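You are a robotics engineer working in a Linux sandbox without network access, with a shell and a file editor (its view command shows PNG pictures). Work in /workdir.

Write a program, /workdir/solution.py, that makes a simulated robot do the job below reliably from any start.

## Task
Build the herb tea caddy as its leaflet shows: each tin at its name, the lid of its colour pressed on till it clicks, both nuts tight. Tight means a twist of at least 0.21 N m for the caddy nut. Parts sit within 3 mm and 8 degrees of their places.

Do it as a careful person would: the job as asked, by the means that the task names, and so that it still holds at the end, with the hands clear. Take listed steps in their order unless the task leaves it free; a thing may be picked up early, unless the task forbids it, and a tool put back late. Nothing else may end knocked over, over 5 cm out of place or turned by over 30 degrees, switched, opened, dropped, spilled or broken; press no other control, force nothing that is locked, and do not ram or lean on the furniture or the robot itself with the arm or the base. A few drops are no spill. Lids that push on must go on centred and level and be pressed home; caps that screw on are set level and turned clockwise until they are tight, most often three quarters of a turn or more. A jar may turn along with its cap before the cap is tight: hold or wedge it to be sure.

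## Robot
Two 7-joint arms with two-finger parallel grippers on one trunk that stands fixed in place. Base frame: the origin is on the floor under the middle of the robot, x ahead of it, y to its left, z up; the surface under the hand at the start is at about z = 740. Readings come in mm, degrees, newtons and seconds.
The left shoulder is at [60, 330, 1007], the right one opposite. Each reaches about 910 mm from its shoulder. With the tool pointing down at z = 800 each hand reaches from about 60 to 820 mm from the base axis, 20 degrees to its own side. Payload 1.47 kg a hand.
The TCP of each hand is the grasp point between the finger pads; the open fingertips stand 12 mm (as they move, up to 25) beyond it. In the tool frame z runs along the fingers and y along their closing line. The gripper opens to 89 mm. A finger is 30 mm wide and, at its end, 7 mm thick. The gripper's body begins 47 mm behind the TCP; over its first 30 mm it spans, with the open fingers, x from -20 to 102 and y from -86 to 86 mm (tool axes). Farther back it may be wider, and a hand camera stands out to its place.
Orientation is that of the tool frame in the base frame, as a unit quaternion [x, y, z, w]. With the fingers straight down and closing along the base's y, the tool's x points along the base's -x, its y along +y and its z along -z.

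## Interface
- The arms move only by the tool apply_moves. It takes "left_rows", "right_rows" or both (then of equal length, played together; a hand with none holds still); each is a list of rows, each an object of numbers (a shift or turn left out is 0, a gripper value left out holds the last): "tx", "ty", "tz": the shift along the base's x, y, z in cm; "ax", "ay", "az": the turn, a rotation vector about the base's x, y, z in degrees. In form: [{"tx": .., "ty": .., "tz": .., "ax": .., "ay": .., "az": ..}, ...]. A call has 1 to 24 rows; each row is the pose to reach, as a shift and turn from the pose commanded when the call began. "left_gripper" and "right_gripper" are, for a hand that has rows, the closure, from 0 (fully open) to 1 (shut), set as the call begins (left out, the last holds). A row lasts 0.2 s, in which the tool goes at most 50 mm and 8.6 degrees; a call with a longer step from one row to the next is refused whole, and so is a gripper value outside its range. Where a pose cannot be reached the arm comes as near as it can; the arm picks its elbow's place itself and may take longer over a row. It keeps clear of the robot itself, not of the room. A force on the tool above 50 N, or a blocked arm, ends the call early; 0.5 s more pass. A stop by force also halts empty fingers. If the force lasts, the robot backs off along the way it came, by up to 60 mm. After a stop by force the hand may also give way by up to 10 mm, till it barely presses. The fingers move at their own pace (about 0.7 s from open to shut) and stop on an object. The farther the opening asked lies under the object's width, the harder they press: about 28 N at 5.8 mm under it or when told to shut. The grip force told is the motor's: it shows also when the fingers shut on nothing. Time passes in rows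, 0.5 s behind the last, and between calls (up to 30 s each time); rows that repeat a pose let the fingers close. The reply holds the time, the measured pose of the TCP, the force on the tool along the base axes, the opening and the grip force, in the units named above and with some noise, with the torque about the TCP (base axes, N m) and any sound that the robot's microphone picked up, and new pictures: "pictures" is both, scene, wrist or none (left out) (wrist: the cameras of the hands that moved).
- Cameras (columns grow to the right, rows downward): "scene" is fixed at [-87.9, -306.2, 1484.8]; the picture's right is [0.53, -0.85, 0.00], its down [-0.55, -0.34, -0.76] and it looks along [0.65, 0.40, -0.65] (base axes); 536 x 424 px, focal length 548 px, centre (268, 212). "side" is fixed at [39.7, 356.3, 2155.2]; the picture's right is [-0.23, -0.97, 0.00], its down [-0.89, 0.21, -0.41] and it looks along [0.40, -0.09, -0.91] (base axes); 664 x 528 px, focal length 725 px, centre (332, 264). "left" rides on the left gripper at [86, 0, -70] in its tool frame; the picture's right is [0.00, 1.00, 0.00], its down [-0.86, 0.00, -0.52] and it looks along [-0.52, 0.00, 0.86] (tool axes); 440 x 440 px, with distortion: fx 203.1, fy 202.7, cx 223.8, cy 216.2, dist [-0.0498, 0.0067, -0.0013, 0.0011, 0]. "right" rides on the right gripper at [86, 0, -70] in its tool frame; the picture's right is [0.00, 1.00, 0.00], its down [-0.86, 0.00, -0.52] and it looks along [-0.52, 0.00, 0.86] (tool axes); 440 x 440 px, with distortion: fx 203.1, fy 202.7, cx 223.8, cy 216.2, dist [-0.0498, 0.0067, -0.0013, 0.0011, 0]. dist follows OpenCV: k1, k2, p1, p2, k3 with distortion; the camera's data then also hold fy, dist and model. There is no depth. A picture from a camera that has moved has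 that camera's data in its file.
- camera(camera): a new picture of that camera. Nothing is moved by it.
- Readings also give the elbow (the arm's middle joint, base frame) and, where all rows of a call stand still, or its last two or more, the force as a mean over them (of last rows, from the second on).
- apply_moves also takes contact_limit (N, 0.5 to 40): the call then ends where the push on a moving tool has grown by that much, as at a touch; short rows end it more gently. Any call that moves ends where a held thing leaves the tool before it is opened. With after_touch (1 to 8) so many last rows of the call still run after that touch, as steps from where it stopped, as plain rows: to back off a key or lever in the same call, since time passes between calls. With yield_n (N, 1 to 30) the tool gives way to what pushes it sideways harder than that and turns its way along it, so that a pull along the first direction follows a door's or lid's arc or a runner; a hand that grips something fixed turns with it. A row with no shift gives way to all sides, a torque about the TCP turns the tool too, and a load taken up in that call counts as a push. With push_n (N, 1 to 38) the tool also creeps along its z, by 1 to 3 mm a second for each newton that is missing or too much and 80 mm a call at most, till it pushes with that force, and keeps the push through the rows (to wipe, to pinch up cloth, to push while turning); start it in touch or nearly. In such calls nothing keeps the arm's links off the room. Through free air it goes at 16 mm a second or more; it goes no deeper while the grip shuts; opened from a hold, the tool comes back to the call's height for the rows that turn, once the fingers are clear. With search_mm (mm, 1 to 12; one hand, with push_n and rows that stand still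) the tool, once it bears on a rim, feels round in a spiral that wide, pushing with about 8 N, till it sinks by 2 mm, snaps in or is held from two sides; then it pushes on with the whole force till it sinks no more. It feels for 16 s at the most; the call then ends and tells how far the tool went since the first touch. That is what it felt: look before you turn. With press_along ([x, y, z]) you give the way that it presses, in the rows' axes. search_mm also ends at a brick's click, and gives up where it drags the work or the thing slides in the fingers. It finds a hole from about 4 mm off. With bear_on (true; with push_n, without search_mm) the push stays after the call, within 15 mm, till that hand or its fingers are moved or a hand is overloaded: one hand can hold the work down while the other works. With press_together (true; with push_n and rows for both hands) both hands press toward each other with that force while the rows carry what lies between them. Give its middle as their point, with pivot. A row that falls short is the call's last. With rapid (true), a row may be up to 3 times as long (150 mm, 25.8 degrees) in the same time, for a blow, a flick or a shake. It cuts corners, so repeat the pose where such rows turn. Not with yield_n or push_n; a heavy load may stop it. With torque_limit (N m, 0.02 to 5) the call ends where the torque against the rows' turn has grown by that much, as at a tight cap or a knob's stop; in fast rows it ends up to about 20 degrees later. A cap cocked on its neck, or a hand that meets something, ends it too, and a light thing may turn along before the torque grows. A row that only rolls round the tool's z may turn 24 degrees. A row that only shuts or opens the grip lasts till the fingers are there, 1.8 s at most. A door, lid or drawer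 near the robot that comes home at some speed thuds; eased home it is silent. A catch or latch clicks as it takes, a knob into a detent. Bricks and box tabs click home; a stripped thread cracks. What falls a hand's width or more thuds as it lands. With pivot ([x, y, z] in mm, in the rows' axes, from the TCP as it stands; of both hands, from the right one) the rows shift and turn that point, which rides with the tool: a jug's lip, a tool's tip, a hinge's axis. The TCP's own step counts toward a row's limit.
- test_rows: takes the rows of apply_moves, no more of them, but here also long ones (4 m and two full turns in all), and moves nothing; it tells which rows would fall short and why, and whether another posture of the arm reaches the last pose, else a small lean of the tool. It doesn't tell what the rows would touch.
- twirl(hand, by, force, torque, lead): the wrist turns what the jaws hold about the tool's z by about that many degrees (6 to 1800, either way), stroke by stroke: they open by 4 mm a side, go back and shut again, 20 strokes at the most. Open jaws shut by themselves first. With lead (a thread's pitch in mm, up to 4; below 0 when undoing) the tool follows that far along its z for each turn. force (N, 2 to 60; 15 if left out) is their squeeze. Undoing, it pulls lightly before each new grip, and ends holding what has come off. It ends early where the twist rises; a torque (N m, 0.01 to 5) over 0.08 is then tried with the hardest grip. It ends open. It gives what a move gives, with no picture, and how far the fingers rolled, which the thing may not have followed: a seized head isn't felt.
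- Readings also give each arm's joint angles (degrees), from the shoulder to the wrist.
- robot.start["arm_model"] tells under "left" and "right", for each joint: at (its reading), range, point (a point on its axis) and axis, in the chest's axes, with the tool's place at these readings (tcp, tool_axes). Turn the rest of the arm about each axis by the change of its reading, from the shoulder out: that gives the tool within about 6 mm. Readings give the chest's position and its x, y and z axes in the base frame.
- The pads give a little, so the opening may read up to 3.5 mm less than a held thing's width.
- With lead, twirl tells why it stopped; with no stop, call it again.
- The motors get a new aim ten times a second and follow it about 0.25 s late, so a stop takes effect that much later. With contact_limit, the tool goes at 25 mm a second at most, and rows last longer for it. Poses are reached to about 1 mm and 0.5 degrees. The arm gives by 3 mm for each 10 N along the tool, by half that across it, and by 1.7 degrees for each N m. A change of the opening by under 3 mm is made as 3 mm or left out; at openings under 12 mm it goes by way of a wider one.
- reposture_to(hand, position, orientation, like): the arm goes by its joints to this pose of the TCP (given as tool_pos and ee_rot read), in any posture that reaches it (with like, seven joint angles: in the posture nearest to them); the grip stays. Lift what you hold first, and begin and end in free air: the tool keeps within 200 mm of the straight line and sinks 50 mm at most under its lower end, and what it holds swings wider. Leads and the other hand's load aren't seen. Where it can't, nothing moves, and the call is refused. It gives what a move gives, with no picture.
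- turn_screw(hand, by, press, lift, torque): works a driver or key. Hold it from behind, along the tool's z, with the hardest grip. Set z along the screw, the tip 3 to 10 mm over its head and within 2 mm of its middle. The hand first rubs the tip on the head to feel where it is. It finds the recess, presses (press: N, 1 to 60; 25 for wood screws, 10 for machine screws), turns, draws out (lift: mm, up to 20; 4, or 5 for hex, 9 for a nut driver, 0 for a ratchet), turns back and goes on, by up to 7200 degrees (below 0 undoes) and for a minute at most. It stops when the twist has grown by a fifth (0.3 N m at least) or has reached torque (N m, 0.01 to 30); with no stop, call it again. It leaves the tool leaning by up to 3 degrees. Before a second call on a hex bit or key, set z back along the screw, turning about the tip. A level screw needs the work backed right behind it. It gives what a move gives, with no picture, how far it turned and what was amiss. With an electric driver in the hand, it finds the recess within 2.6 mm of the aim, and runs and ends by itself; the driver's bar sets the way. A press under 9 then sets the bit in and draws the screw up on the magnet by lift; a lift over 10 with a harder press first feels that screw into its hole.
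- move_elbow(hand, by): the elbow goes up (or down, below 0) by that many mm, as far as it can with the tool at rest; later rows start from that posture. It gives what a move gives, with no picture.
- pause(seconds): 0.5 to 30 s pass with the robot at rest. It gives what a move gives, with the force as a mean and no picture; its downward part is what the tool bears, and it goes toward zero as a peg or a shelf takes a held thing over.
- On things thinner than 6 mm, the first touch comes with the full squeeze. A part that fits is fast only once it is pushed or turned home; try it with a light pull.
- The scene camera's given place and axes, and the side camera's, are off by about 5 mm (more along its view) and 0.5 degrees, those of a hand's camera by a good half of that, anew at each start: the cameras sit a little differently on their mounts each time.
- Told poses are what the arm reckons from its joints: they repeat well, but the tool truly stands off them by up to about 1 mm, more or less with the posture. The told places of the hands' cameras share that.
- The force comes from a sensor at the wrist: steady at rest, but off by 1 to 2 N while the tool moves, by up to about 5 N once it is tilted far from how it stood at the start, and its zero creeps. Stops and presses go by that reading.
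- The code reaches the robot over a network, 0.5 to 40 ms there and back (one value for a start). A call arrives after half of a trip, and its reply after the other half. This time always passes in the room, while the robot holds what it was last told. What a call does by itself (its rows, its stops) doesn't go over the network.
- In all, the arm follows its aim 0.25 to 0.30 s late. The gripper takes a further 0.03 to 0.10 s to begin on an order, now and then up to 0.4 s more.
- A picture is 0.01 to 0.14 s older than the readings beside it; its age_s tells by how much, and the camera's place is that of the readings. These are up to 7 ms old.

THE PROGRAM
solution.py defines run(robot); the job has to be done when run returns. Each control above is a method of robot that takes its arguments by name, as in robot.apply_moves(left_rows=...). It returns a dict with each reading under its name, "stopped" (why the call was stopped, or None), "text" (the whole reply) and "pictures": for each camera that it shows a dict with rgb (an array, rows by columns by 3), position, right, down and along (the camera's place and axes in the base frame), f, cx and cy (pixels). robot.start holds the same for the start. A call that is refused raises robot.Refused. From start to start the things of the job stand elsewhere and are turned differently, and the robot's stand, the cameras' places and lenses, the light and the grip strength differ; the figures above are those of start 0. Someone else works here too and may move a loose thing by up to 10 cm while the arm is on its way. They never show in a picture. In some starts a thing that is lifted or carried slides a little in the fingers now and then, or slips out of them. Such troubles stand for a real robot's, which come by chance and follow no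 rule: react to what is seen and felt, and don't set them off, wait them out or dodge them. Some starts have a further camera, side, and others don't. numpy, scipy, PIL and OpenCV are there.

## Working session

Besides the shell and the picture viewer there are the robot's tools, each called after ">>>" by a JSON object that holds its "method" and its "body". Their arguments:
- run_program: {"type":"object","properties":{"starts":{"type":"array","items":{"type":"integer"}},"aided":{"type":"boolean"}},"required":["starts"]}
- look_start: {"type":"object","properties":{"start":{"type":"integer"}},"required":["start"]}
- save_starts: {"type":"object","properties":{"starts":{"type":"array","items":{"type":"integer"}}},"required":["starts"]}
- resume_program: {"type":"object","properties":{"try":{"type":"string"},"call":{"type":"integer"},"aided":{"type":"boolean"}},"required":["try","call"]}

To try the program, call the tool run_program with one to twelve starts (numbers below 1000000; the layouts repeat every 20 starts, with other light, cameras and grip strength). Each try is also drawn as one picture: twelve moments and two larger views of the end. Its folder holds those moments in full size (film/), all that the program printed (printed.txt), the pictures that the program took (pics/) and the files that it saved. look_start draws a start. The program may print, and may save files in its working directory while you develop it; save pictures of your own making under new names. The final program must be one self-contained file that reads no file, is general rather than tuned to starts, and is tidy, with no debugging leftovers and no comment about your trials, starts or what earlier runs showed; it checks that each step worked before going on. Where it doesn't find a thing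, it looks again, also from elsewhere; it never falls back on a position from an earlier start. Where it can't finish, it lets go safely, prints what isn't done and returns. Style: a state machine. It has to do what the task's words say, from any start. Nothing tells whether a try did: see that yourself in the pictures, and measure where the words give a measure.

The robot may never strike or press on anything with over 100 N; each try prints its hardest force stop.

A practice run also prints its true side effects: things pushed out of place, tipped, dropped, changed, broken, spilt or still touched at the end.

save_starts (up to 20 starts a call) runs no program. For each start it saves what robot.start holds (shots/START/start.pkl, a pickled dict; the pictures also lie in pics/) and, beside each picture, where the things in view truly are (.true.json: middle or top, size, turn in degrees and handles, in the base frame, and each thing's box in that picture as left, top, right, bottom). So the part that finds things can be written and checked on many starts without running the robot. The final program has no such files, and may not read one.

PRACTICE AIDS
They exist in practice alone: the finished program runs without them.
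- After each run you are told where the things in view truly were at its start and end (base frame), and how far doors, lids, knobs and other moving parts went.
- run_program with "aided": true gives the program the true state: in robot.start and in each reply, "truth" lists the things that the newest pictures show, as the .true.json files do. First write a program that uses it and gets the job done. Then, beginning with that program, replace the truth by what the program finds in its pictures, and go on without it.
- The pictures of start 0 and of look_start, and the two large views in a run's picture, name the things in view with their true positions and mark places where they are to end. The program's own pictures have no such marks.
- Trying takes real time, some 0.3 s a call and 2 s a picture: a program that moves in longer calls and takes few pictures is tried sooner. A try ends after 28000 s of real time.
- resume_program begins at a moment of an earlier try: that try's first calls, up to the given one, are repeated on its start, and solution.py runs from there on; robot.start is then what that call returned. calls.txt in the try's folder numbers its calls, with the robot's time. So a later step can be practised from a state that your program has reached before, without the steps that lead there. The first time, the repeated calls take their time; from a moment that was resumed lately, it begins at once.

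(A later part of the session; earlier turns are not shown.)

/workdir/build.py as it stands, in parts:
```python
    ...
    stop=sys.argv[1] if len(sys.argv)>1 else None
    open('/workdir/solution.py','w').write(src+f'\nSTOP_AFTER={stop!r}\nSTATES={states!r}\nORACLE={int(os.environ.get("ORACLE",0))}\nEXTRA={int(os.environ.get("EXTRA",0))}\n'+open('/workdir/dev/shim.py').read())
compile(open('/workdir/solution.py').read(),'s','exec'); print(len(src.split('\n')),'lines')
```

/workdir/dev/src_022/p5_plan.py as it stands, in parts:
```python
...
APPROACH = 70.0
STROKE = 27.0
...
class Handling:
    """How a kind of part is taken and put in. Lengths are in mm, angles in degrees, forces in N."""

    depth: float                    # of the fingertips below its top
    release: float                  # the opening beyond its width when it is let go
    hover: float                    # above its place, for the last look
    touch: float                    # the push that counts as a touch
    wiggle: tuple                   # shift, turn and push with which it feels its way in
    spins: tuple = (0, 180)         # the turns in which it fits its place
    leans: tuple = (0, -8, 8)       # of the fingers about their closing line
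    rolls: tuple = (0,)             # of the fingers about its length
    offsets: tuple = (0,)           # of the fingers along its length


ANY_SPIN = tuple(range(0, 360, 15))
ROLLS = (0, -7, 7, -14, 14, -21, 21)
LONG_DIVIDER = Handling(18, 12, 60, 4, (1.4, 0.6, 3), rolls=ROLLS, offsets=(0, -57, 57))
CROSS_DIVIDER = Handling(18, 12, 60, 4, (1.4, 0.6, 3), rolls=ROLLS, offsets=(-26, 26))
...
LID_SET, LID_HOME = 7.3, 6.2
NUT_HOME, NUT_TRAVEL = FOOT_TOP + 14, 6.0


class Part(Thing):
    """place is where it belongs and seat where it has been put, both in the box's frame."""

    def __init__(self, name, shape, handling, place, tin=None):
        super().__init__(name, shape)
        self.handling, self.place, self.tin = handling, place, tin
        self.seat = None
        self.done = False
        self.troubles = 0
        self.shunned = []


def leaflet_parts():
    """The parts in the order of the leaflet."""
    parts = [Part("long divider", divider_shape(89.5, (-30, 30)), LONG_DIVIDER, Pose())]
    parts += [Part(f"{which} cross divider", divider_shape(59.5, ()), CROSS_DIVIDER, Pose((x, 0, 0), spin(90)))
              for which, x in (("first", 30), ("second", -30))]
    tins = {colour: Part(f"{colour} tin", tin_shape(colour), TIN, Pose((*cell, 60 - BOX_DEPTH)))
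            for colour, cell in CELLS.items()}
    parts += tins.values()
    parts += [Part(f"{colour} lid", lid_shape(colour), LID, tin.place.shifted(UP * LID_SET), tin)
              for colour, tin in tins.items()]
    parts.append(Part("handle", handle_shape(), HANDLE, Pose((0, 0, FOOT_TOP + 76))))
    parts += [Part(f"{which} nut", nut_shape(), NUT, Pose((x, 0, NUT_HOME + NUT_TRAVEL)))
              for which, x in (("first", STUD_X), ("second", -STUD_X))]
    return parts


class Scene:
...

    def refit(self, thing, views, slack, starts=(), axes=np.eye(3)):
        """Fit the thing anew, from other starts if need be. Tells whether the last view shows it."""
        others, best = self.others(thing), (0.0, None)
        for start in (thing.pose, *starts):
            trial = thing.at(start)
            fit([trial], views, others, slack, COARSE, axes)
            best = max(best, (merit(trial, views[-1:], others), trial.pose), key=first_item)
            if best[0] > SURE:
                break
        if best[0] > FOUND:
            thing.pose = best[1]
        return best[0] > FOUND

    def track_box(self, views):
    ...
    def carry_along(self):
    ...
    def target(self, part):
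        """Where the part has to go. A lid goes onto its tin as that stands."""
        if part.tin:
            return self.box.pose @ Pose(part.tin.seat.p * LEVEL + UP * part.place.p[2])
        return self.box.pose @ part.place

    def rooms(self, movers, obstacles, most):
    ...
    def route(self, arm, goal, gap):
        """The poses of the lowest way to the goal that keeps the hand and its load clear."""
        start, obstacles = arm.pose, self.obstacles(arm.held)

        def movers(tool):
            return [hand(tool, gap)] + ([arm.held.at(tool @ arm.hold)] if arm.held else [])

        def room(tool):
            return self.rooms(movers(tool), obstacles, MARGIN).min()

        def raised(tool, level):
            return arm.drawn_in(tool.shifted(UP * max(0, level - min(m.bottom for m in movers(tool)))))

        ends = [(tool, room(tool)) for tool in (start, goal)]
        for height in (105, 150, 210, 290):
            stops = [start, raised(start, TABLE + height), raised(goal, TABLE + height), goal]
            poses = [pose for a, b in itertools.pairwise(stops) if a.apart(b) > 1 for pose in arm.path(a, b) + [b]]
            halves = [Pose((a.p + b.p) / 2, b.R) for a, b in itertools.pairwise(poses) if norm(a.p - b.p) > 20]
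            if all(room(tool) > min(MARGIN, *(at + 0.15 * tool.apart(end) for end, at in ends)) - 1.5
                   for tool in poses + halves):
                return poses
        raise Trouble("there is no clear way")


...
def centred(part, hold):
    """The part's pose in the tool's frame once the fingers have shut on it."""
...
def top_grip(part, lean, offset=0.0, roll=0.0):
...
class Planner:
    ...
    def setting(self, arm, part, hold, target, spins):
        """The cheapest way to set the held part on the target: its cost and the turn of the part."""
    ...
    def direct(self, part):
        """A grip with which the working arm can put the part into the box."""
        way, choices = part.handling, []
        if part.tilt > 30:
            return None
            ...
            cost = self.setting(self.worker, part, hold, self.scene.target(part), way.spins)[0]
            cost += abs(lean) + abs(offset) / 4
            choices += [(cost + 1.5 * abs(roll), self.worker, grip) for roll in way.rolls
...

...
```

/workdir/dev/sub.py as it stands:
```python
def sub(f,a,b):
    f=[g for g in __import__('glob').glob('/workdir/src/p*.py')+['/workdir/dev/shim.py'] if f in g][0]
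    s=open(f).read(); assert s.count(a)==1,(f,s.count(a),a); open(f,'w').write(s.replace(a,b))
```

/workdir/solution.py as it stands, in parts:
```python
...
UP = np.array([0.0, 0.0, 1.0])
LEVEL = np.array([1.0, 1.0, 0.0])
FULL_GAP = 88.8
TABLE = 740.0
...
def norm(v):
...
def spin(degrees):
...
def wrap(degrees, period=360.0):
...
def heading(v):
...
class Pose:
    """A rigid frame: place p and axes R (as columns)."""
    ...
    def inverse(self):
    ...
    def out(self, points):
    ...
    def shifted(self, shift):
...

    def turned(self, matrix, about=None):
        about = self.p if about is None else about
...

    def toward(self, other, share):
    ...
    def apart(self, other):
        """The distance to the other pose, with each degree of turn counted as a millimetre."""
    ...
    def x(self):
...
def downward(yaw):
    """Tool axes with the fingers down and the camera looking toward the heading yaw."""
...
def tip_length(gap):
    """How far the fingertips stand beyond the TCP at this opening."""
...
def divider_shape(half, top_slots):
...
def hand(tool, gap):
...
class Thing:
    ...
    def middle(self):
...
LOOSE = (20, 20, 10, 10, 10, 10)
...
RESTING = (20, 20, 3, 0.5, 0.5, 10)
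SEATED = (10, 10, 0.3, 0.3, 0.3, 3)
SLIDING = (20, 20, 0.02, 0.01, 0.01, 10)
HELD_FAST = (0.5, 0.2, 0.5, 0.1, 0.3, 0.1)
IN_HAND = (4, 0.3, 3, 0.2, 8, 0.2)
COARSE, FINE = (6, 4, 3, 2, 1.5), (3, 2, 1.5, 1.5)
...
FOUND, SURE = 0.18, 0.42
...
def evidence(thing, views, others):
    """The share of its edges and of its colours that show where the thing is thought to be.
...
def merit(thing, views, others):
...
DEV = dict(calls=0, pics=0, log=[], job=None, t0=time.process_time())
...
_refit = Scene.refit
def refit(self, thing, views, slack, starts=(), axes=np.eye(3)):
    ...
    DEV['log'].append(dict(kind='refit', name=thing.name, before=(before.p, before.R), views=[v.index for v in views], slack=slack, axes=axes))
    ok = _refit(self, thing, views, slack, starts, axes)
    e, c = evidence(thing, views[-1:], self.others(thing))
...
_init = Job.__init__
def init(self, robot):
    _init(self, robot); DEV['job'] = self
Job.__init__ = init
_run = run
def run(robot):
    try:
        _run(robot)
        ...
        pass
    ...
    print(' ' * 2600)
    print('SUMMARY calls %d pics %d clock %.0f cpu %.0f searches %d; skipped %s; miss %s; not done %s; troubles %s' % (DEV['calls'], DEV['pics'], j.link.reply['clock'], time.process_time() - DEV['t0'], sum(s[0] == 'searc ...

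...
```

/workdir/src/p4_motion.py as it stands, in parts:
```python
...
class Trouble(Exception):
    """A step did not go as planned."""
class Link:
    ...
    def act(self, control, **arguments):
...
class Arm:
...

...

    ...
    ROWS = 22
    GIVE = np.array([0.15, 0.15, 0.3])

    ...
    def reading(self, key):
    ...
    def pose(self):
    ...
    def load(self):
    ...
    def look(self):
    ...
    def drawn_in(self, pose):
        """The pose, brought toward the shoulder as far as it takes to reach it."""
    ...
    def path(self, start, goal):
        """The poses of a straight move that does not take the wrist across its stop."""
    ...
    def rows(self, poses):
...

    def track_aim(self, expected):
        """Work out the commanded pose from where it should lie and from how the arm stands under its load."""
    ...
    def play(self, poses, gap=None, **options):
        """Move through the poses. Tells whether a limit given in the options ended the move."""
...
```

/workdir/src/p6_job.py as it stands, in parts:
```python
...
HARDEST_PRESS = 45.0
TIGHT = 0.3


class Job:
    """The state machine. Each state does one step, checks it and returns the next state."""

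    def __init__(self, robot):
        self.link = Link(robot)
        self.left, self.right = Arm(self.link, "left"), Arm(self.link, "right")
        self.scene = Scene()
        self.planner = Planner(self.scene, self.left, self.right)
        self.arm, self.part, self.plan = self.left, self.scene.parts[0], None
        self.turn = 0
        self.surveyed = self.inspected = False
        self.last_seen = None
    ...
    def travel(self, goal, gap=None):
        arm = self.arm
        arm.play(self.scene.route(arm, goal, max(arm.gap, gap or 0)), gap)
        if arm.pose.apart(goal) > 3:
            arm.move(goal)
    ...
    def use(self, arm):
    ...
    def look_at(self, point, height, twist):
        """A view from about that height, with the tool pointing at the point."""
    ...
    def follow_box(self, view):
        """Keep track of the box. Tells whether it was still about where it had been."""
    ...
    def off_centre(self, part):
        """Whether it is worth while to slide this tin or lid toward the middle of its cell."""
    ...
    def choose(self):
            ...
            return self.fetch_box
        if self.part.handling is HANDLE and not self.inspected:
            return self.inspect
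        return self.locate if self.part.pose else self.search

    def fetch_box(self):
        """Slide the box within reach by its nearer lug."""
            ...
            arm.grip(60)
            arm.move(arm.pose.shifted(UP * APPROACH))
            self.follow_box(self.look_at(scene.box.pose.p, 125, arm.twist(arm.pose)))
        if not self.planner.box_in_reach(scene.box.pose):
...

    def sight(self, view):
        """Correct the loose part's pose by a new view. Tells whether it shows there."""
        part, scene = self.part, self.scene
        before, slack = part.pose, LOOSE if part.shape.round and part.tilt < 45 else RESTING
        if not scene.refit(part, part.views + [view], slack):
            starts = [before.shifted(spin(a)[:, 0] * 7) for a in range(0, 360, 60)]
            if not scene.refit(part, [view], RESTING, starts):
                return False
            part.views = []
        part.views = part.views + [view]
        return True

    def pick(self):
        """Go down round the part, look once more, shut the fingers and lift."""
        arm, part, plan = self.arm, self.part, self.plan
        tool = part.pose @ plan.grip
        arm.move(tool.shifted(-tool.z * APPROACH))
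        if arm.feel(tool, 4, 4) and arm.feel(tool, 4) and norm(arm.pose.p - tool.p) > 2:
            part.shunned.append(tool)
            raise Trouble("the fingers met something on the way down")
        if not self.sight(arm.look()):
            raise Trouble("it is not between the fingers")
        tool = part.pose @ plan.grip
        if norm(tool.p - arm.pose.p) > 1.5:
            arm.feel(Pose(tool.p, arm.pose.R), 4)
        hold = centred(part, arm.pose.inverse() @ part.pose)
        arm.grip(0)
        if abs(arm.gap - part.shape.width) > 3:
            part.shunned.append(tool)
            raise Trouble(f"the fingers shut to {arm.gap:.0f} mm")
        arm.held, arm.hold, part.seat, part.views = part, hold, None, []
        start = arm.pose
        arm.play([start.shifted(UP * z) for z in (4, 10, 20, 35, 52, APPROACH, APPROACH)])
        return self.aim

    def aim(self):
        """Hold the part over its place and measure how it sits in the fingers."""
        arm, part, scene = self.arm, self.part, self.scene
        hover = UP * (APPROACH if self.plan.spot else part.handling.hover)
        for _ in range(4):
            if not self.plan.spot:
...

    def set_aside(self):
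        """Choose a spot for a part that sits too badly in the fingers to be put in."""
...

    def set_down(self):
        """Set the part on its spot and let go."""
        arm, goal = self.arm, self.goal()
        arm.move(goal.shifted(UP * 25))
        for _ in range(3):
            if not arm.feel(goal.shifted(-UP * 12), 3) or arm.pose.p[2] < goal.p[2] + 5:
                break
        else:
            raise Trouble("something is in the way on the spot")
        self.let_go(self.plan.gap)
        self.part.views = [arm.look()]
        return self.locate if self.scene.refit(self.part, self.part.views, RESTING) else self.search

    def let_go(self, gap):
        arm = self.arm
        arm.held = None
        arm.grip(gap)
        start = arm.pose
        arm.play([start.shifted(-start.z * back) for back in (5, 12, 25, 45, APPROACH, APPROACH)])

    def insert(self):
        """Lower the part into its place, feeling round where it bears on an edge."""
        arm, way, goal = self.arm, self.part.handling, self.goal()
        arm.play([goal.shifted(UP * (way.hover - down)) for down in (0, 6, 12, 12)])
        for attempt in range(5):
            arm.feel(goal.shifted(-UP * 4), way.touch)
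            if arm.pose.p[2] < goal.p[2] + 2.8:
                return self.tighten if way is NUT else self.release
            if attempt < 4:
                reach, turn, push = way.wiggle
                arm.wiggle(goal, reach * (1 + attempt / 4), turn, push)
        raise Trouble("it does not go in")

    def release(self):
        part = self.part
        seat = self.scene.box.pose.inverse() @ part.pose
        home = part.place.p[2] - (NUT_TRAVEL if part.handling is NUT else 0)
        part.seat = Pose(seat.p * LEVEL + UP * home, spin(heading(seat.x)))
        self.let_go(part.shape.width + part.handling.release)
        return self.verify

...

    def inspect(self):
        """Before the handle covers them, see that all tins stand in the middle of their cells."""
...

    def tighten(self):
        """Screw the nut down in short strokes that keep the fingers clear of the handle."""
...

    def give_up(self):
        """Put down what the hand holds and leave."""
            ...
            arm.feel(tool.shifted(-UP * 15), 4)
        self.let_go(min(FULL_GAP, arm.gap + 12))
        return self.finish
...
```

```bash
cd /workdir && cat > /tmp/e.py <<'EOF'
import sys; sys.path.insert(0,'/workdir/dev')
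from sub import sub
s=open('/workdir/src/p4_motion.py').read()
s=s[:s.index('    def track_aim(')]+'''    def play(self, poses, gap=None, free=False, **options):
        """Move through the poses. Tells whether a limit given in the options ended the move.

        A move that ends in free air shows where the aim truly lies and what the wrist reads unloaded.
        """
        if gap is not None:
            options[f"{self.name}_gripper"] = float(np.clip(1 - gap / FULL_GAP, 0, 1))
        for first in range(0, len(poses), self.ROWS):
            way = [self.aim] + poses[first:first + self.ROWS]
            stopped = self.link.act("apply_moves", **{f"{self.name}_rows": self.rows(way[1:])}, **options)["stopped"]
            self.aim, pose = way[-1], self.pose
            if stopped:
                passed = [a.toward(b, k / 8) for a, b in itertools.pairwise(way) for k in range(9)]
                self.aim = min(passed, key=pose.apart)
                self.aim = self.aim if self.aim.apart(pose) < 3 else pose
            elif free:
                self.aim = self.aim.toward(pose, 0.25 if self.aim.apart(pose) < 2 else 1.0)
                self.rest = self.reading("force")
            elif "push_n" in options:
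                self.aim = self.aim.at_height(pose.p[2] - self.GIVE * self.load[2])
            if self.held:
                self.held.pose = pose @ self.hold
                if gap is None and self.gap < self.held.shape.width - 5:
                    raise Trouble(f"the {self.held.name} left the fingers")
            if stopped and "asked" in stopped:
                return True
            if stopped:
                raise Trouble(stopped)
        return False

    def move(self, goal, gap=None):
        """Go straight to a goal in free air."""
        for _ in range(3):
            self.play(self.path(self.aim, goal) + [goal], gap, free=True)
            if self.pose.apart(goal) < 2:
                return
        if self.pose.apart(goal) > 6:
            raise Trouble(f"the {self.name} arm fell short")

    def withdraw(self, way, far):
        """Draw the hand that way into free air, gently at first."""
        self.play([self.aim.shifted(way * min(far, d)) for d in (4, 10, 20, 35, 52, far, far)], free=True)

    def feel(self, goal, limit, step=2.5):
        """Go slowly toward the goal. Tells whether a touch ended the move."""
        count = math.ceil(self.aim.apart(goal) / step + 0.01)
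        return self.play([self.aim.toward(goal, (k + 1) / count) for k in range(count)], contact_limit=limit)

    def wiggle(self, about, reach, turn, push):
        """Feel round in a widening spiral while bearing down lightly. Tells whether the tool has sunk."""
        height = self.pose.p[2]
        for steps in np.arange(1, 41).reshape(-1, 8):
            centre = about.at_height(self.aim.p[2])
            self.play([centre.turned(spin(turn * (0.3 + k / 57) * math.sin(0.6 * k)))
                       .shifted(spin(52 * k)[:, 0] * reach * (0.15 + k / 47)) for k in steps],
                      push_n=push, press_along=[0.0, 0.0, -1.0])
            if self.pose.p[2] < height - 2.5:
                return True
        return False

    def grip(self, gap):
        """Set the opening and wait till the fingers stand still."""
        self.play([self.aim] * 2, gap)
        for _ in range(2):
            if abs(self.gap - gap) < 3.5 or self.reading("finger_force") > 12:
                return
            self.play([self.aim] * 3, gap)

    def wrench(self, torque):
        """Turn what lies between the fingers a little. Tells whether it has withstood the torque."""
        text = self.link.act("twirl", hand=self.name, by=20, force=40, torque=torque)["text"]
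        self.aim = self.pose
        return "rose to the torque" in text
'''
s=s.replace('GIVE = np.array([0.15, 0.15, 0.3])','GIVE = 0.5')
open('/workdir/src/p4_motion.py','w').write(s)
sub('p1','''    def turned(self, matrix''','''    def at_height(self, z):
        return Pose(self.p * LEVEL + UP * z, self.R)

    def turned(self, matrix''')
sub('p3','''IN_HAND = (4, 0.3, 3, 0.2, 8, 0.2)''','''HELD_LOOSELY = (0.7, 0.2, 4, 0.1, 2, 0.1)''')
sub('p5','''    wiggle: tuple                   # shift, turn and push with which it feels its way in
''','''    wiggle: tuple                   # shift, turn and push with which it feels its way in
    slide: float = 0                # how far it may have slid in the fingers unseen
    sink: float = 0                 # how far it still has to go down once it has been put in
''')
s=open('/workdir/src/p5_plan.py').read()
a,b=s.index('LONG_DIVIDER = Handling'),s.index('\n\n\nclass Part(')
s=s[:a]+'''LONG_DIVIDER = Handling(18, 12, 60, 3, (2.2, 0.6, 2), slide=16, rolls=ROLLS, offsets=(0, -57, 57))
CROSS_DIVIDER = Handling(12, 12, 48, 3, (2.2, 0.8, 2), sink=12.5, rolls=ROLLS)
TIN = Handling(19, 5.5, 70, 3, (4.0, 0, 2), slide=10, spins=ANY_SPIN)
LID = Handling(11, 5, 34, 2.5, (2.5, 0, 1.5), spins=ANY_SPIN)
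HANDLE = Handling(18, 16, 44, 3, (2.2, 0.5, 2), slide=10, rolls=ROLLS, offsets=(0, -15, 15))
NUT = Handling(10.4, 7, 26, 2.5, (2.2, 0, 2), sink=6, leans=(0,))
LID_SET, LID_HOME = 7.3, 6.2'''+s[b:]
open('/workdir/src/p5_plan.py','w').write(s)
sub('p5','''    """place is where it belongs and seat where it has been put, both in the box's frame."""

    def __init__(self, name, shape, handling, place, tin=None):
        super().__init__(name, shape)
        self.handling, self.place, self.tin = handling, place, tin
''','''    """place is where it belongs and seat where it has been put, both in the box's frame."""

    def __init__(self, name, shape, handling, place, tin=None):
        super().__init__(name, shape)
        self.handling, self.place, self.tin = handling, place, tin
''')
sub('p5','''LONG_DIVIDER, Pose())]
    parts += [Part(f"{which} cross divider", divider_shape(59.5, ()), CROSS_DIVIDER, Pose((x, 0, 0), spin(90)))''','''LONG_DIVIDER, Pose((0, 0, -0.5)))]
    parts += [Part(f"{which} cross divider", divider_shape(59.5, ()), CROSS_DIVIDER, Pose((x, 0, -0.5), spin(90)))''')
sub('p5','NUT_HOME + NUT_TRAVEL','FOOT_TOP + 14')
sub('p5','''    def refit(self, thing, views, slack, starts=(), axes=np.eye(3)):
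        """Fit the thing anew, from other starts if need be. Tells whether the last view shows it."""
''','''    def refit(self, thing, views, slack, starts=(), axes=np.eye(3), enough=SURE):
        """Fit the thing anew, from other starts too till the merit is enough. Tells whether the last view shows it."""
''')
sub('p5','''            best = max(best, (merit(trial, views[-1:], others), trial.pose), key=first_item)
            if best[0] > SURE:
                break
        if best[0] > FOUND:
            thing.pose = best[1]
        return best[0] > FOUND
''','''            edges, colours = evidence(trial, views[-1:], others)
            best = max(best, (edges * (0.45 + 0.55 * colours), trial.pose), key=first_item)
            if best[0] > enough:
                break
        if best[0] > FOUND:
            thing.pose = best[1]
        return best[0] > FOUND
''')
sub('p5','''        """Where the part has to go. A lid goes onto its tin as that stands."""
        if part.tin:
            return self.box.pose @ Pose(part.tin.seat.p * LEVEL + UP * part.place.p[2])
        return self.box.pose @ part.place
''','''        """Where the hand has to put the part. A lid goes onto its tin as that stands."""
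        if part.tin:
            return self.box.pose @ Pose(part.tin.seat.p).at_height(part.place.p[2])
        return self.box.pose @ part.place.shifted(UP * part.handling.sink)
''')
sub('p5','start, obstacles = arm.pose,','start, obstacles = arm.aim,')
sub('p5','cost += abs(lean) + abs(offset) / 4','cost += abs(lean) + abs(offset)')

# ---- job
sub('p6','''        arm.play(self.scene.route(arm, goal, max(arm.gap, gap or 0)), gap)
''','''        arm.play(self.scene.route(arm, goal, max(arm.gap, gap or 0)), gap, free=True)
''')
sub('p6','''            arm.move(arm.pose.shifted(UP * APPROACH))
''','''            arm.withdraw(UP, APPROACH)
''')
sub('p6','''        if self.part.handling is HANDLE and not self.inspected:
            return self.inspect
''','''        if self.part.handling is HANDLE and not self.inspected:
            return self.inspect
        if self.part.handling is NUT and self.part.seat:
            return self.regain
''')
s=open('/workdir/src/p6_job.py').read()
a,b=s.index('    def sight(self'),s.index('    def set_aside(')
s=s[:a]+'''    def sight(self, view):
        """Correct the loose part's pose by a new view. Tells whether it shows there."""
        part, scene = self.part, self.scene
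        if len(part.views) > 2:
            may_lean = part.handling in (TIN, LID) and part.tilt < 45
            scene.refit(part, part.views + [view], LOOSE if may_lean else RESTING)
        before = part.pose
        if not scene.refit(part, [view], SLIDING, [before.shifted(spin(a)[:, 0] * 7) for a in range(0, 360, 60)]):
            return False
        part.views = part.views + [view] if part.views and norm(part.pose.p - before.p) < 3 else []
        return True

    def pick(self):
        """Go down round the part, look once more, shut the fingers and lift."""
        arm, part, plan = self.arm, self.part, self.plan
        tool = part.pose @ plan.grip
        arm.play([tool.shifted(-tool.z * back) for back in (APPROACH, 55, 40, 40)], free=True)
        if arm.feel(tool, 4, 4) and arm.feel(tool, 4) and norm(arm.pose.p - tool.p) > 2:
            part.shunned.append(tool)
            raise Trouble("the fingers met something on the way down")
        if not self.sight(arm.look()):
            raise Trouble("it is not between the fingers")
        tool = part.pose @ plan.grip
        if norm(tool.p - arm.pose.p) > 1.5:
            arm.feel(Pose(tool.p, arm.aim.R), 4)
        hold = centred(part, arm.pose.inverse() @ part.pose)
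        arm.grip(0)
        if abs(arm.gap - part.shape.width) > 3:
            part.shunned.append(tool)
            raise Trouble(f"the fingers shut to {arm.gap:.0f} mm")
        arm.held, arm.hold, part.seat, part.views = part, hold, None, []
        arm.withdraw(UP, APPROACH)
        return self.aim

    def aim(self):
        """Hold the part over its place and measure how it sits in the fingers."""
        arm, part, scene = self.arm, self.part, self.scene
        hover = UP * (APPROACH if self.plan.spot else part.handling.hover)
        for _ in range(4):
            if not self.plan.spot:
                self.turn = self.planner.setting(arm, part, arm.hold, scene.target(part), part.handling.spins)[1]
                if self.turn is None:
                    return self.set_aside
            goal = self.goal()
            self.travel(goal.shifted(hover))
            view = arm.look()
            slid = [part.pose.shifted(-UP * d) for d in (3, 6, 9) if part.shape.round]
            scene.refit(part, [view], HELD_LOOSELY if slid else HELD_FAST, slid, view.tool.R, enough=1.0)
            arm.hold = view.tool.inverse() @ part.pose
            if not self.plan.spot:
                if not self.follow_box(view):
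                    continue
                if part.tin and scene.refit(part.tin, [view], SLIDING):
                    part.tin.seat = scene.box.pose.inverse() @ part.tin.pose
            if self.goal().apart(goal) < 5:
                return self.set_down if self.plan.spot else self.insert
        raise Trouble("it does not come to rest over its place")

'''+s[b:]
a,b=s.index('    def set_down('),s.index('    def inspect(')
s=s[:a]+'''    def set_down(self):
        """Set the part on its spot and let go."""
        arm, part, goal = self.arm, self.part, self.goal()
        arm.move(goal.shifted(UP * 25))
        for _ in range(3):
            if not arm.feel(goal.shifted(-UP * 12), 3) or arm.pose.p[2] < goal.p[2] + 5:
                break
        else:
            raise Trouble("something is in the way on the spot")
        self.let_go(self.plan.gap, APPROACH)
        part.pose = self.plan.spot
        return self.locate if self.sight(arm.look()) else self.search

    def let_go(self, gap, back):
        arm = self.arm
        arm.held = None
        arm.grip(gap)
        arm.withdraw(-arm.pose.z, back)

    def insert(self):
        """Lower the part into its place, feeling round where it bears on an edge."""
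        arm, way, goal = self.arm, self.part.handling, self.goal()
        arm.play([goal.shifted(UP * (way.hover - down)) for down in (0, 6, 12, 12)], free=True)
        for _ in range(5):
            arm.feel(goal.shifted(-UP * 4), way.touch, 2.0)
            short = arm.pose.p[2] - goal.p[2]
            if short > 2.8 and arm.wiggle(goal, *way.wiggle):
                goal = arm.pose.at_height(goal.p[2])
            elif short > max(2.8, way.slide):
                break
            else:
                return self.start_nut if way is NUT else self.release
        raise Trouble("it does not go in")

    def take_seat(self):
        part = self.part
        seat = self.scene.box.pose.inverse() @ part.pose
        part.seat = Pose(seat.p, spin(heading(seat.x))).at_height(part.place.p[2])
        self.scene.carry_along()

    def release(self):
        """Let go of the part in its place."""
        part = self.part
        self.take_seat()
        divider = part.handling in (LONG_DIVIDER, CROSS_DIVIDER)
        self.let_go(part.shape.width + part.handling.release, 35 if divider else APPROACH)
        return self.tamp if divider else self.verify

    def fingertips_over(self, top):
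        """Bring the shut fingers over this point. Gives the tool's pose with their tips on it."""
        arm = self.arm
        tool = Pose(top + UP * tip_length(0), downward(heading(-arm.pose.x)))
        arm.move(tool.shifted(UP * 25), 0)
        arm.grip(0)
        return tool

    def tamp(self):
        """Push the divider down till it is flush with the rim."""
        arm, part = self.arm, self.part
        tool = self.fingertips_over(part.pose.p)
        for limit in (4, 8, 15):
            arm.feel(tool.shifted(-UP * 8), limit)
            proud = arm.pose.p[2] - tool.p[2]
            if proud < 2:
                arm.withdraw(UP, APPROACH - 10)
                return self.verify
        part.pose = part.pose.shifted(UP * proud)
        raise Trouble("it does not go down")

    def verify(self):
        """See that the part sits in its place."""
        scene, part = self.scene, self.part
        self.arm.grip(FULL_GAP)
        views = [self.arm.look()]
        if not (self.follow_box(views[0]) and scene.refit(part, views, SEATED)):
            views = [self.look_at(part.pose.p, 100, twist) for twist in (100, 260)]
            if not (self.follow_box(views[-1]) and scene.refit(part, views, SEATED)):
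                raise Trouble("it does not show in its place")
        part.seat, part.views = scene.box.pose.inverse() @ part.pose, []
        if norm((part.pose.p - scene.target(part).p) * LEVEL) > (5 if part.handling is TIN else 2.5):
            raise Trouble("it sits off its place")
        if part.tin:
            return self.press
        if part.handling is TIN and self.off_centre(part):
            return self.centre
        part.done = True
        return self.choose

    def straddle(self):
        """Bring the open fingers round a round part that sits in the box. Gives the tool's pose."""
        arm, part = self.arm, self.part
        grip = top_grip(part, 0)
        turn = self.planner.setting(arm, part, grip.inverse(), part.pose, ANY_SPIN)[1]
        if turn is None:
            raise Trouble("there is no room for the fingers")
        self.travel((part.pose.turned(spin(turn)) @ grip).shifted(UP * 40), part.shape.width + part.handling.release)
        if not self.follow_box(arm.look()):
            raise Trouble("the box has been moved")
        tool = part.pose.turned(spin(turn)) @ grip
        arm.move(tool.shifted(UP * 30))
        if arm.feel(tool, 4, 4):
            raise Trouble("the fingers met something on the way down")
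        return tool

    def centre(self):
        """Take a tin that stands off the middle of its cell by its top or its lid, and slide it there."""
        arm, part = self.arm, self.part
        tool = self.straddle()
        arm.grip(0)
        arm.feel(tool.shifted((self.scene.box.pose.out(part.place.p) - part.pose.p) * LEVEL), 3, 1.0)
        for moved in filter(None, (part, part.tin)):
            moved.seat = moved.place.at_height(moved.seat.p[2])
        self.scene.carry_along()
        self.let_go(part.shape.width + part.handling.release, APPROACH)
        return self.inspect if part.tin else self.verify

    def press(self):
        """Press the lid home with the shut fingertips."""
        arm, lid = self.arm, self.part
        tool = self.fingertips_over(self.scene.target(lid).p)
        arm.feel(tool.shifted(-UP * 6), 4)
        if abs(arm.pose.p[2] - tool.p[2]) > 3:
            raise Trouble("it does not lie level on its tin")
        snapped = False
        while not snapped and arm.load[2] < HARDEST_PRESS - 2 and arm.pose.p[2] > tool.p[2] - 5:
            arm.play([arm.aim.shifted(-UP * min(2.5, (HARDEST_PRESS - arm.load[2]) / 4))] * 2)
            snapped = "snap" in self.link.reply["text"]
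        arm.move(tool.shifted(UP * 40))
        if not snapped:
            raise Trouble("it does not click")
        lid.seat = lid.seat.at_height(lid.place.p[2] + LID_HOME - LID_SET)
        lid.done = True
        return self.choose

'''+s[b:]
a,b=s.index('    def tighten('),s.index('    def give_up(')
s=s[:a]+'''    def start_nut(self):
        """Catch the thread by a first turn under a light push."""
        arm = self.arm
        self.middle = Pose(arm.aim.p, self.goal().R)
        self.take_seat()
        arm.held = None
        arm.play([self.middle.turned(spin(a)) for a in np.linspace(0, -STROKE, 7)], push_n=4)
        self.middle = self.middle.at_height((self.part.pose @ top_grip(self.part, 0)).p[2])
        return self.tighten

    def regain(self):
        """Go back to a nut that already sits on its stud."""
        self.use(self.left)
        self.middle = self.straddle()
        return self.tighten

    def tighten(self):
        """Screw the nut down in short strokes that keep the fingers clear of the handle."""
        arm, nut = self.arm, self.part

        def sweep(last, dip, gap, **options):
            first = wrap(heading(arm.aim.x) - heading(self.middle.x))
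            poses = [self.middle.turned(spin(a)).shifted(-UP * dip) for a in np.linspace(first, last, 4)]
            return arm.play([arm.aim] + poses, gap, **options)

        for _ in range(MOST_STROKES):
            sweep(STROKE, 0, nut.shape.width + nut.handling.release, free=True)
            unloaded = arm.reading("wrist_torque")[2]
            stopped = sweep(-STROKE, 1.0, 0, torque_limit=TIGHT)
            if arm.gap < nut.shape.width - 3:
                nut.seat = None
                raise Trouble("it is not on its stud")
            if arm.gap > nut.shape.width + 3:
                raise Trouble("the fingers meet the handle")
            if stopped or arm.reading("wrist_torque")[2] - unloaded > 0.15:
                sweep(STROKE / 2, 0, nut.shape.width + nut.handling.release, free=True)
                if arm.wrench(TIGHT):
                    return self.release
            else:
                self.middle = self.middle.shifted(0.4 * axis_offset(arm.pose.p - arm.aim.p, self.middle))
        raise Trouble("it does not get tight")

    def recover(self):
        """Get the hand clear after a trouble and go back to a state that looks afresh."""
        arm, part = self.arm, self.part
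        if not self.surveyed:
            return self.survey
        if arm.held and abs(arm.gap - part.shape.width) < 4:
            arm.move(arm.drawn_in(arm.aim.shifted(UP * max(0, TABLE + 90 - part.bottom))))
            return self.aim
        dropped, arm.held = arm.held, None
        if arm.reading("finger_force") > 12:
            arm.grip(min(FULL_GAP, arm.gap + 8))
        back = max(0, TABLE + 100 - hand(arm.pose, arm.gap).bottom)
        arm.move(arm.drawn_in(arm.aim.shifted(-arm.pose.z * back)))
        if not (part.done or part.handling is NUT):
            part.seat = None
        return self.search if dropped or not part.pose else self.choose

'''+s[b:]
s=s.replace('self.let_go(min(FULL_GAP, arm.gap + 12))','self.let_go(min(FULL_GAP, arm.gap + 12), APPROACH)')
s=s.replace('TIGHT = 0.3\n','''TIGHT = 0.3
MOST_STROKES = 60


def axis_offset(yielded, middle):
    """Where a nut's axis lies from the tool's middle pose, given how the hand has yielded after a stroke."""
    before, after = (middle.turned(spin(s * STROKE)).x[:2] for s in (1, -1))
    offset = np.linalg.solve(np.eye(2) - np.outer(after, before), yielded[:2])
    return np.append(offset, 0) / max(1.0, norm(offset) / 2)
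''')
s=s.replace('''        self.turn = 0
''','''        self.turn, self.middle = 0, None
''')
open('/workdir/src/p6_job.py','w').write(s)
sub('shim','''def refit(self, thing, views, slack, starts=(), axes=np.eye(3)):''','''def refit(self, thing, views, slack, starts=(), axes=np.eye(3), enough=SURE):''')
sub('shim','_refit(self, thing, views, slack, starts, axes)','_refit(self, thing, views, slack, starts, axes, enough)')
sub('shim','''    _init(self, robot); DEV['job'] = self
''','''    _init(self, robot); DEV['job'] = self
    if ONLY:
        self.inspected = 'lid' not in ONLY
        for p in self.scene.parts: p.done = not any(w in p.name for w in ONLY.split(','))
''')
sub('shim','''    print('SUMMARY calls''','''    print('rss %d MB' % (__import__('resource').getrusage(0).ru_maxrss / 1024))
    print('SUMMARY calls''')
EOF
python /tmp/e.py && sed -i "s/EXTRA={int(os.environ.get(\"EXTRA\",0))}/&\\\\nONLY={os.environ.get(\"ONLY\",\"\")!r}/" build.py && grep -n ONLY build.py && ONLY=divider,handle,nut python build.py && python -m pyflakes solution.py 2>/dev/null | head; grep -n "IN_HAND\|NUT_HOME\|NUT_TRAVEL\|within=" src/*.py
```

```text
8:    open('/workdir/solution.py','w').write(src+f'\nSTOP_AFTER={stop!r}\nSTATES={states!r}\nORACLE={int(os.environ.get("ORACLE",0))}\nEXTRA={int(os.environ.get("EXTRA",0))}\nONLY={os.environ.get("ONLY","")!r}\n'+open('/workdir/dev/shim.py').read())
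1822 lines
```

```bash
cd /workdir && cat > /tmp/e.py <<'EOF'
import sys; sys.path.insert(0,'/workdir/dev')
from sub import sub
sub('p6','''            short = arm.pose.p[2] - goal.p[2]
            if short > 2.8 and arm.wiggle(goal, *way.wiggle):
                goal = arm.pose.at_height(goal.p[2])
            elif short > max(2.8, way.slide):
                break
            else:
                return self.start_nut if way is NUT else self.release
''','''            if arm.pose.p[2] < goal.p[2] + way.short:
                return self.start_nut if way is NUT else self.release
            if not arm.wiggle(goal, *way.wiggle):
                break
            goal = arm.pose.at_height(goal.p[2])
''')
sub('p5','''    slide: float = 0                # how far it may have slid in the fingers unseen
''','''    short: float = 2.8              # how far above its place the hand may stop
''')
s=open('/workdir/src/p5_plan.py').read().replace('slide=','short='); open('/workdir/src/p5_plan.py','w').write(s)
sub('p4','''        for steps in np.arange(1, 41).reshape(-1, 8):
            centre = about.at_height(self.aim.p[2])
            self.play([centre.turned(spin(turn * (0.3 + k / 57) * math.sin(0.6 * k)))
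                       .shifted(spin(52 * k)[:, 0] * reach * (0.15 + k / 47)) for k in steps],
                      push_n=push, press_along=[0.0, 0.0, -1.0])
''','''        for steps in ([0, 0], *np.arange(1, 43).reshape(-1, 7)):
            centre = about.at_height(self.aim.p[2])
            self.play([centre.turned(spin(turn * (k / 42) ** 0.5 * math.sin(0.6 * k)))
                       .shifted(spin(52 * k)[:, 0] * reach * (k / 42) ** 0.7) for k in steps],
                      push_n=push, press_along=[0.0, 0.0, -1.0])
''')
sub('p6','''        arm = self.arm
        self.middle = Pose(arm.aim.p, self.goal().R)
        self.take_seat()
        arm.held = None
        arm.play([self.middle.turned(spin(a)) for a in np.linspace(0, -STROKE, 7)], push_n=4)
        self.middle = self.middle.at_height((self.part.pose @ top_grip(self.part, 0)).p[2])
        return self.tighten
''','''        arm, nut = self.arm, self.part
        start = arm.aim
        tool = Pose(nut.pose.p, downward(heading(-start.x)))
        self.take_seat()
        arm.held = None
        arm.play([start.turned(spin(a), tool.p) for a in np.linspace(0, -STROKE, 7)], push_n=4)
        self.middle = tool.at_height((nut.pose @ top_grip(nut, 0)).p[2])
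        return self.tighten
''')
sub('p6','''            poses = [self.middle.turned(spin(a)).shifted(-UP * dip) for a in np.linspace(first, last, 4)]
''','''            turns = np.linspace(first, last, 1 + math.ceil(abs(last - first) / 19 + 0.01))
            poses = [self.middle.turned(spin(a)).shifted(-UP * dip) for a in turns]
''')
EOF
python /tmp/e.py && ONLY=divider,handle,nut python build.py
```

```text
1822 lines
```

>>> {"method": "run_program", "body": {"starts": [60,74], "aided": true}}

```text
start 60: the program ran to its end; ended at 608 s after 332 calls; force stops 0; side effects: none; picture: runs/026_start60/film.png
truly, at the start (base frame, mm): herb caddy box middle [554.0, 237.0, 774.0], turned 18.0 degrees; long divider middle [547.0, 523.0, 767.0], turned -89.0 degrees; cross divider middle [626.0, 596.0, 767.0], turned -89.0 degrees; cross divider middle [628.0, 452.0, 767.0], turned -89.0 degrees; chamomile tin middle [705.0, -182.0, 779.0], turned -90.0 degrees; mint tin middle [769.0, -91.0, 774.0], turned 3.0 degrees; horchata tin middle [695.0, -31.0, 779.0], turned 87.0 degrees; aniseed tin middle [620.0, -254.0, 770.0], turned -97.0 degrees; guayusa tin middle [623.0, -100.0, 779.0], turned -90.0 degrees; verbena tin middle [608.0, 13.0, 779.0], turned 14.0 degrees; caddy handle middle [751.0, 571.0, 786.0], turned -114.0 degrees; yellow tin lid middle [471.0, -243.0, 753.0], turned -107.0 degrees; green tin lid middle [465.0, -100.0, 756.0], turned -90.0 degrees; pink tin lid middle [465.0, -18.0, 756.0], turned -90.0 degrees; blue tin lid middle [543.0, -182.0, 756.0], turned -90.0 degrees; purple tin lid middle [543.0, -100.0, 756.0], turned -90.0 degrees
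truly, at the end (base frame, mm): herb caddy box middle [554.0, 238.0, 774.0], turned 19.0 degrees; long divider middle [555.0, 238.0, 770.0], turned -161.0 degrees; cross divider middle [583.0, 248.0, 770.0], turned 109.0 degrees; cross divider middle [526.0, 229.0, 770.0], turned 109.0 degrees; chamomile tin middle [705.0, -182.0, 779.0], turned -90.0 degrees; mint tin middle [769.0, -91.0, 774.0], turned 3.0 degrees; horchata tin middle [695.0, -31.0, 779.0], turned 87.0 degrees; aniseed tin middle [620.0, -254.0, 770.0], turned -97.0 degrees; guayusa tin middle [623.0, -100.0, 779.0], turned -90.0 degrees; verbena tin middle [608.0, 13.0, 779.0], turned 14.0 degrees; caddy handle middle [554.0, 239.0, 831.0], turned -161.0 degrees; yellow tin lid middle [471.0, -243.0, 753.0], turned -107.0 degrees; green tin lid middle [465.0, -100.0, 756.0], turned -90.0 degrees; pink tin lid middle [465.0, -18.0, 756.0], turned -90.0 degrees; blue tin lid middle [543.0, -182.0, 756.0], turned -90.0 degrees; purple tin lid middle [543.0, -100.0, 756.0], turned -90.0 degrees
                                                                                                                                                                                                                                                                                                                                                                                                                                                                                                                                                                                                                                                                                                                                                                                                                                                                                                                                                                                                                                                                                                                                                                                                                                                                                                                                                                      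                                                                                                                                                                                                                                                                                                                                                                                                                                                                                                                                                                                                                                                                                                                       
rss 352 MB
SUMMARY calls 332 pics 46 clock 608 cpu 83 searches 0; skipped None; miss None; not done ['second nut']; troubles ['second nut/insert: it does not go in', 'second nut/insert: it does not go in', 'second nut/insert: it does not go in', 'second nut/insert: it does not go in', 'second nut/insert: it does not go in', 'second nut/insert: it does not go in', 'second nut/insert: it does not go in', 'second nut/insert: it does not go in', 'second nut/insert: it does not go in']

start 74: the program ran to its end; ended at 411 s after 226 calls; force stops 0; side effects: none; picture: runs/026_start74/film.png
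truly, at the start (base frame, mm): herb caddy box middle [518.0, 206.0, 774.0], turned 93.0 degrees; long divider middle [540.0, 510.0, 767.0], turned -90.0 degrees; cross divider middle [620.0, 582.0, 767.0], turned -90.0 degrees; cross divider middle [620.0, 438.0, 767.0], turned -90.0 degrees; chamomile tin middle [861.0, -132.0, 770.0], turned 57.0 degrees; mint tin middle [780.0, -124.0, 770.0], turned -164.0 degrees; horchata tin middle [705.0, -18.0, 779.0], turned -90.0 degrees; aniseed tin middle [636.0, -275.0, 763.0], turned -180.0 degrees; guayusa tin middle [623.0, -100.0, 779.0], turned -90.0 degrees; verbena tin middle [623.0, -18.0, 779.0], turned -90.0 degrees; caddy handle middle [705.0, 510.0, 790.0], turned -90.0 degrees; yellow tin lid middle [491.0, -250.0, 752.0], turned -6.0 degrees; green tin lid middle [465.0, -100.0, 756.0], turned -90.0 degrees; pink tin lid middle [462.0, 3.0, 756.0], turned 176.0 degrees; blue tin lid middle [588.0, -170.0, 756.0], turned 175.0 degrees; purple tin lid middle [543.0, -100.0, 756.0], turned -90.0 degrees
truly, at the end (base frame, mm): herb caddy box middle [518.0, 206.0, 774.0], turned 93.0 degrees; long divider middle [518.0, 206.0, 770.0], turned 93.0 degrees; cross divider middle [520.0, 176.0, 770.0], turned -177.0 degrees; cross divider middle [516.0, 236.0, 770.0], turned -177.0 degrees; chamomile tin middle [861.0, -132.0, 770.0], turned 57.0 degrees; mint tin middle [780.0, -124.0, 770.0], turned -164.0 degrees; horchata tin middle [705.0, -18.0, 779.0], turned -90.0 degrees; aniseed tin middle [636.0, -275.0, 763.0], turned -180.0 degrees; guayusa tin middle [623.0, -100.0, 779.0], turned -90.0 degrees; verbena tin middle [623.0, -18.0, 779.0], turned -90.0 degrees; caddy handle middle [518.0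, 206.0, 831.0], turned 93.0 degrees; yellow tin lid middle [491.0, -250.0, 752.0], turned -6.0 degrees; green tin lid middle [465.0, -100.0, 756.0], turned -90.0 degrees; pink tin lid middle [462.0, 3.0, 756.0], turned 176.0 degrees; blue tin lid middle [588.0, -170.0, 756.0], turned 175.0 degrees; purple tin lid middle [543.0, -100.0, 756.0], turned -90.0 degrees
                                                                                                                                                                                                                                                                                                                                                                                                                                                                                                                                                                                                                                                                                                                                                                                                                                                                                                                                                                                                                                                                                                                                                                                                                                                                                                                                                                                                                                                                                                                                                                                                                                                                                                                                                                                                                                                                                                                                                                                                                                   
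rss 397 MB
SUMMARY calls 226 pics 41 clock 411 cpu 87 searches 0; skipped None; miss None; not done ['first nut', 'second nut']; troubles ['first nut/insert: it does not go in', 'first nut/insert: it does not go in', 'first nut/insert: it does not go in', 'first nut/insert: it does not go in', 'first nut/insert: it does not go in', 'first nut/insert: it does not go in', 'first nut/insert: it does not go in', 'first nut/insert: it does not go in', 'first nut/tighten: apply_moves was refused: row 2 steps farther than a row can; nothing m']
```

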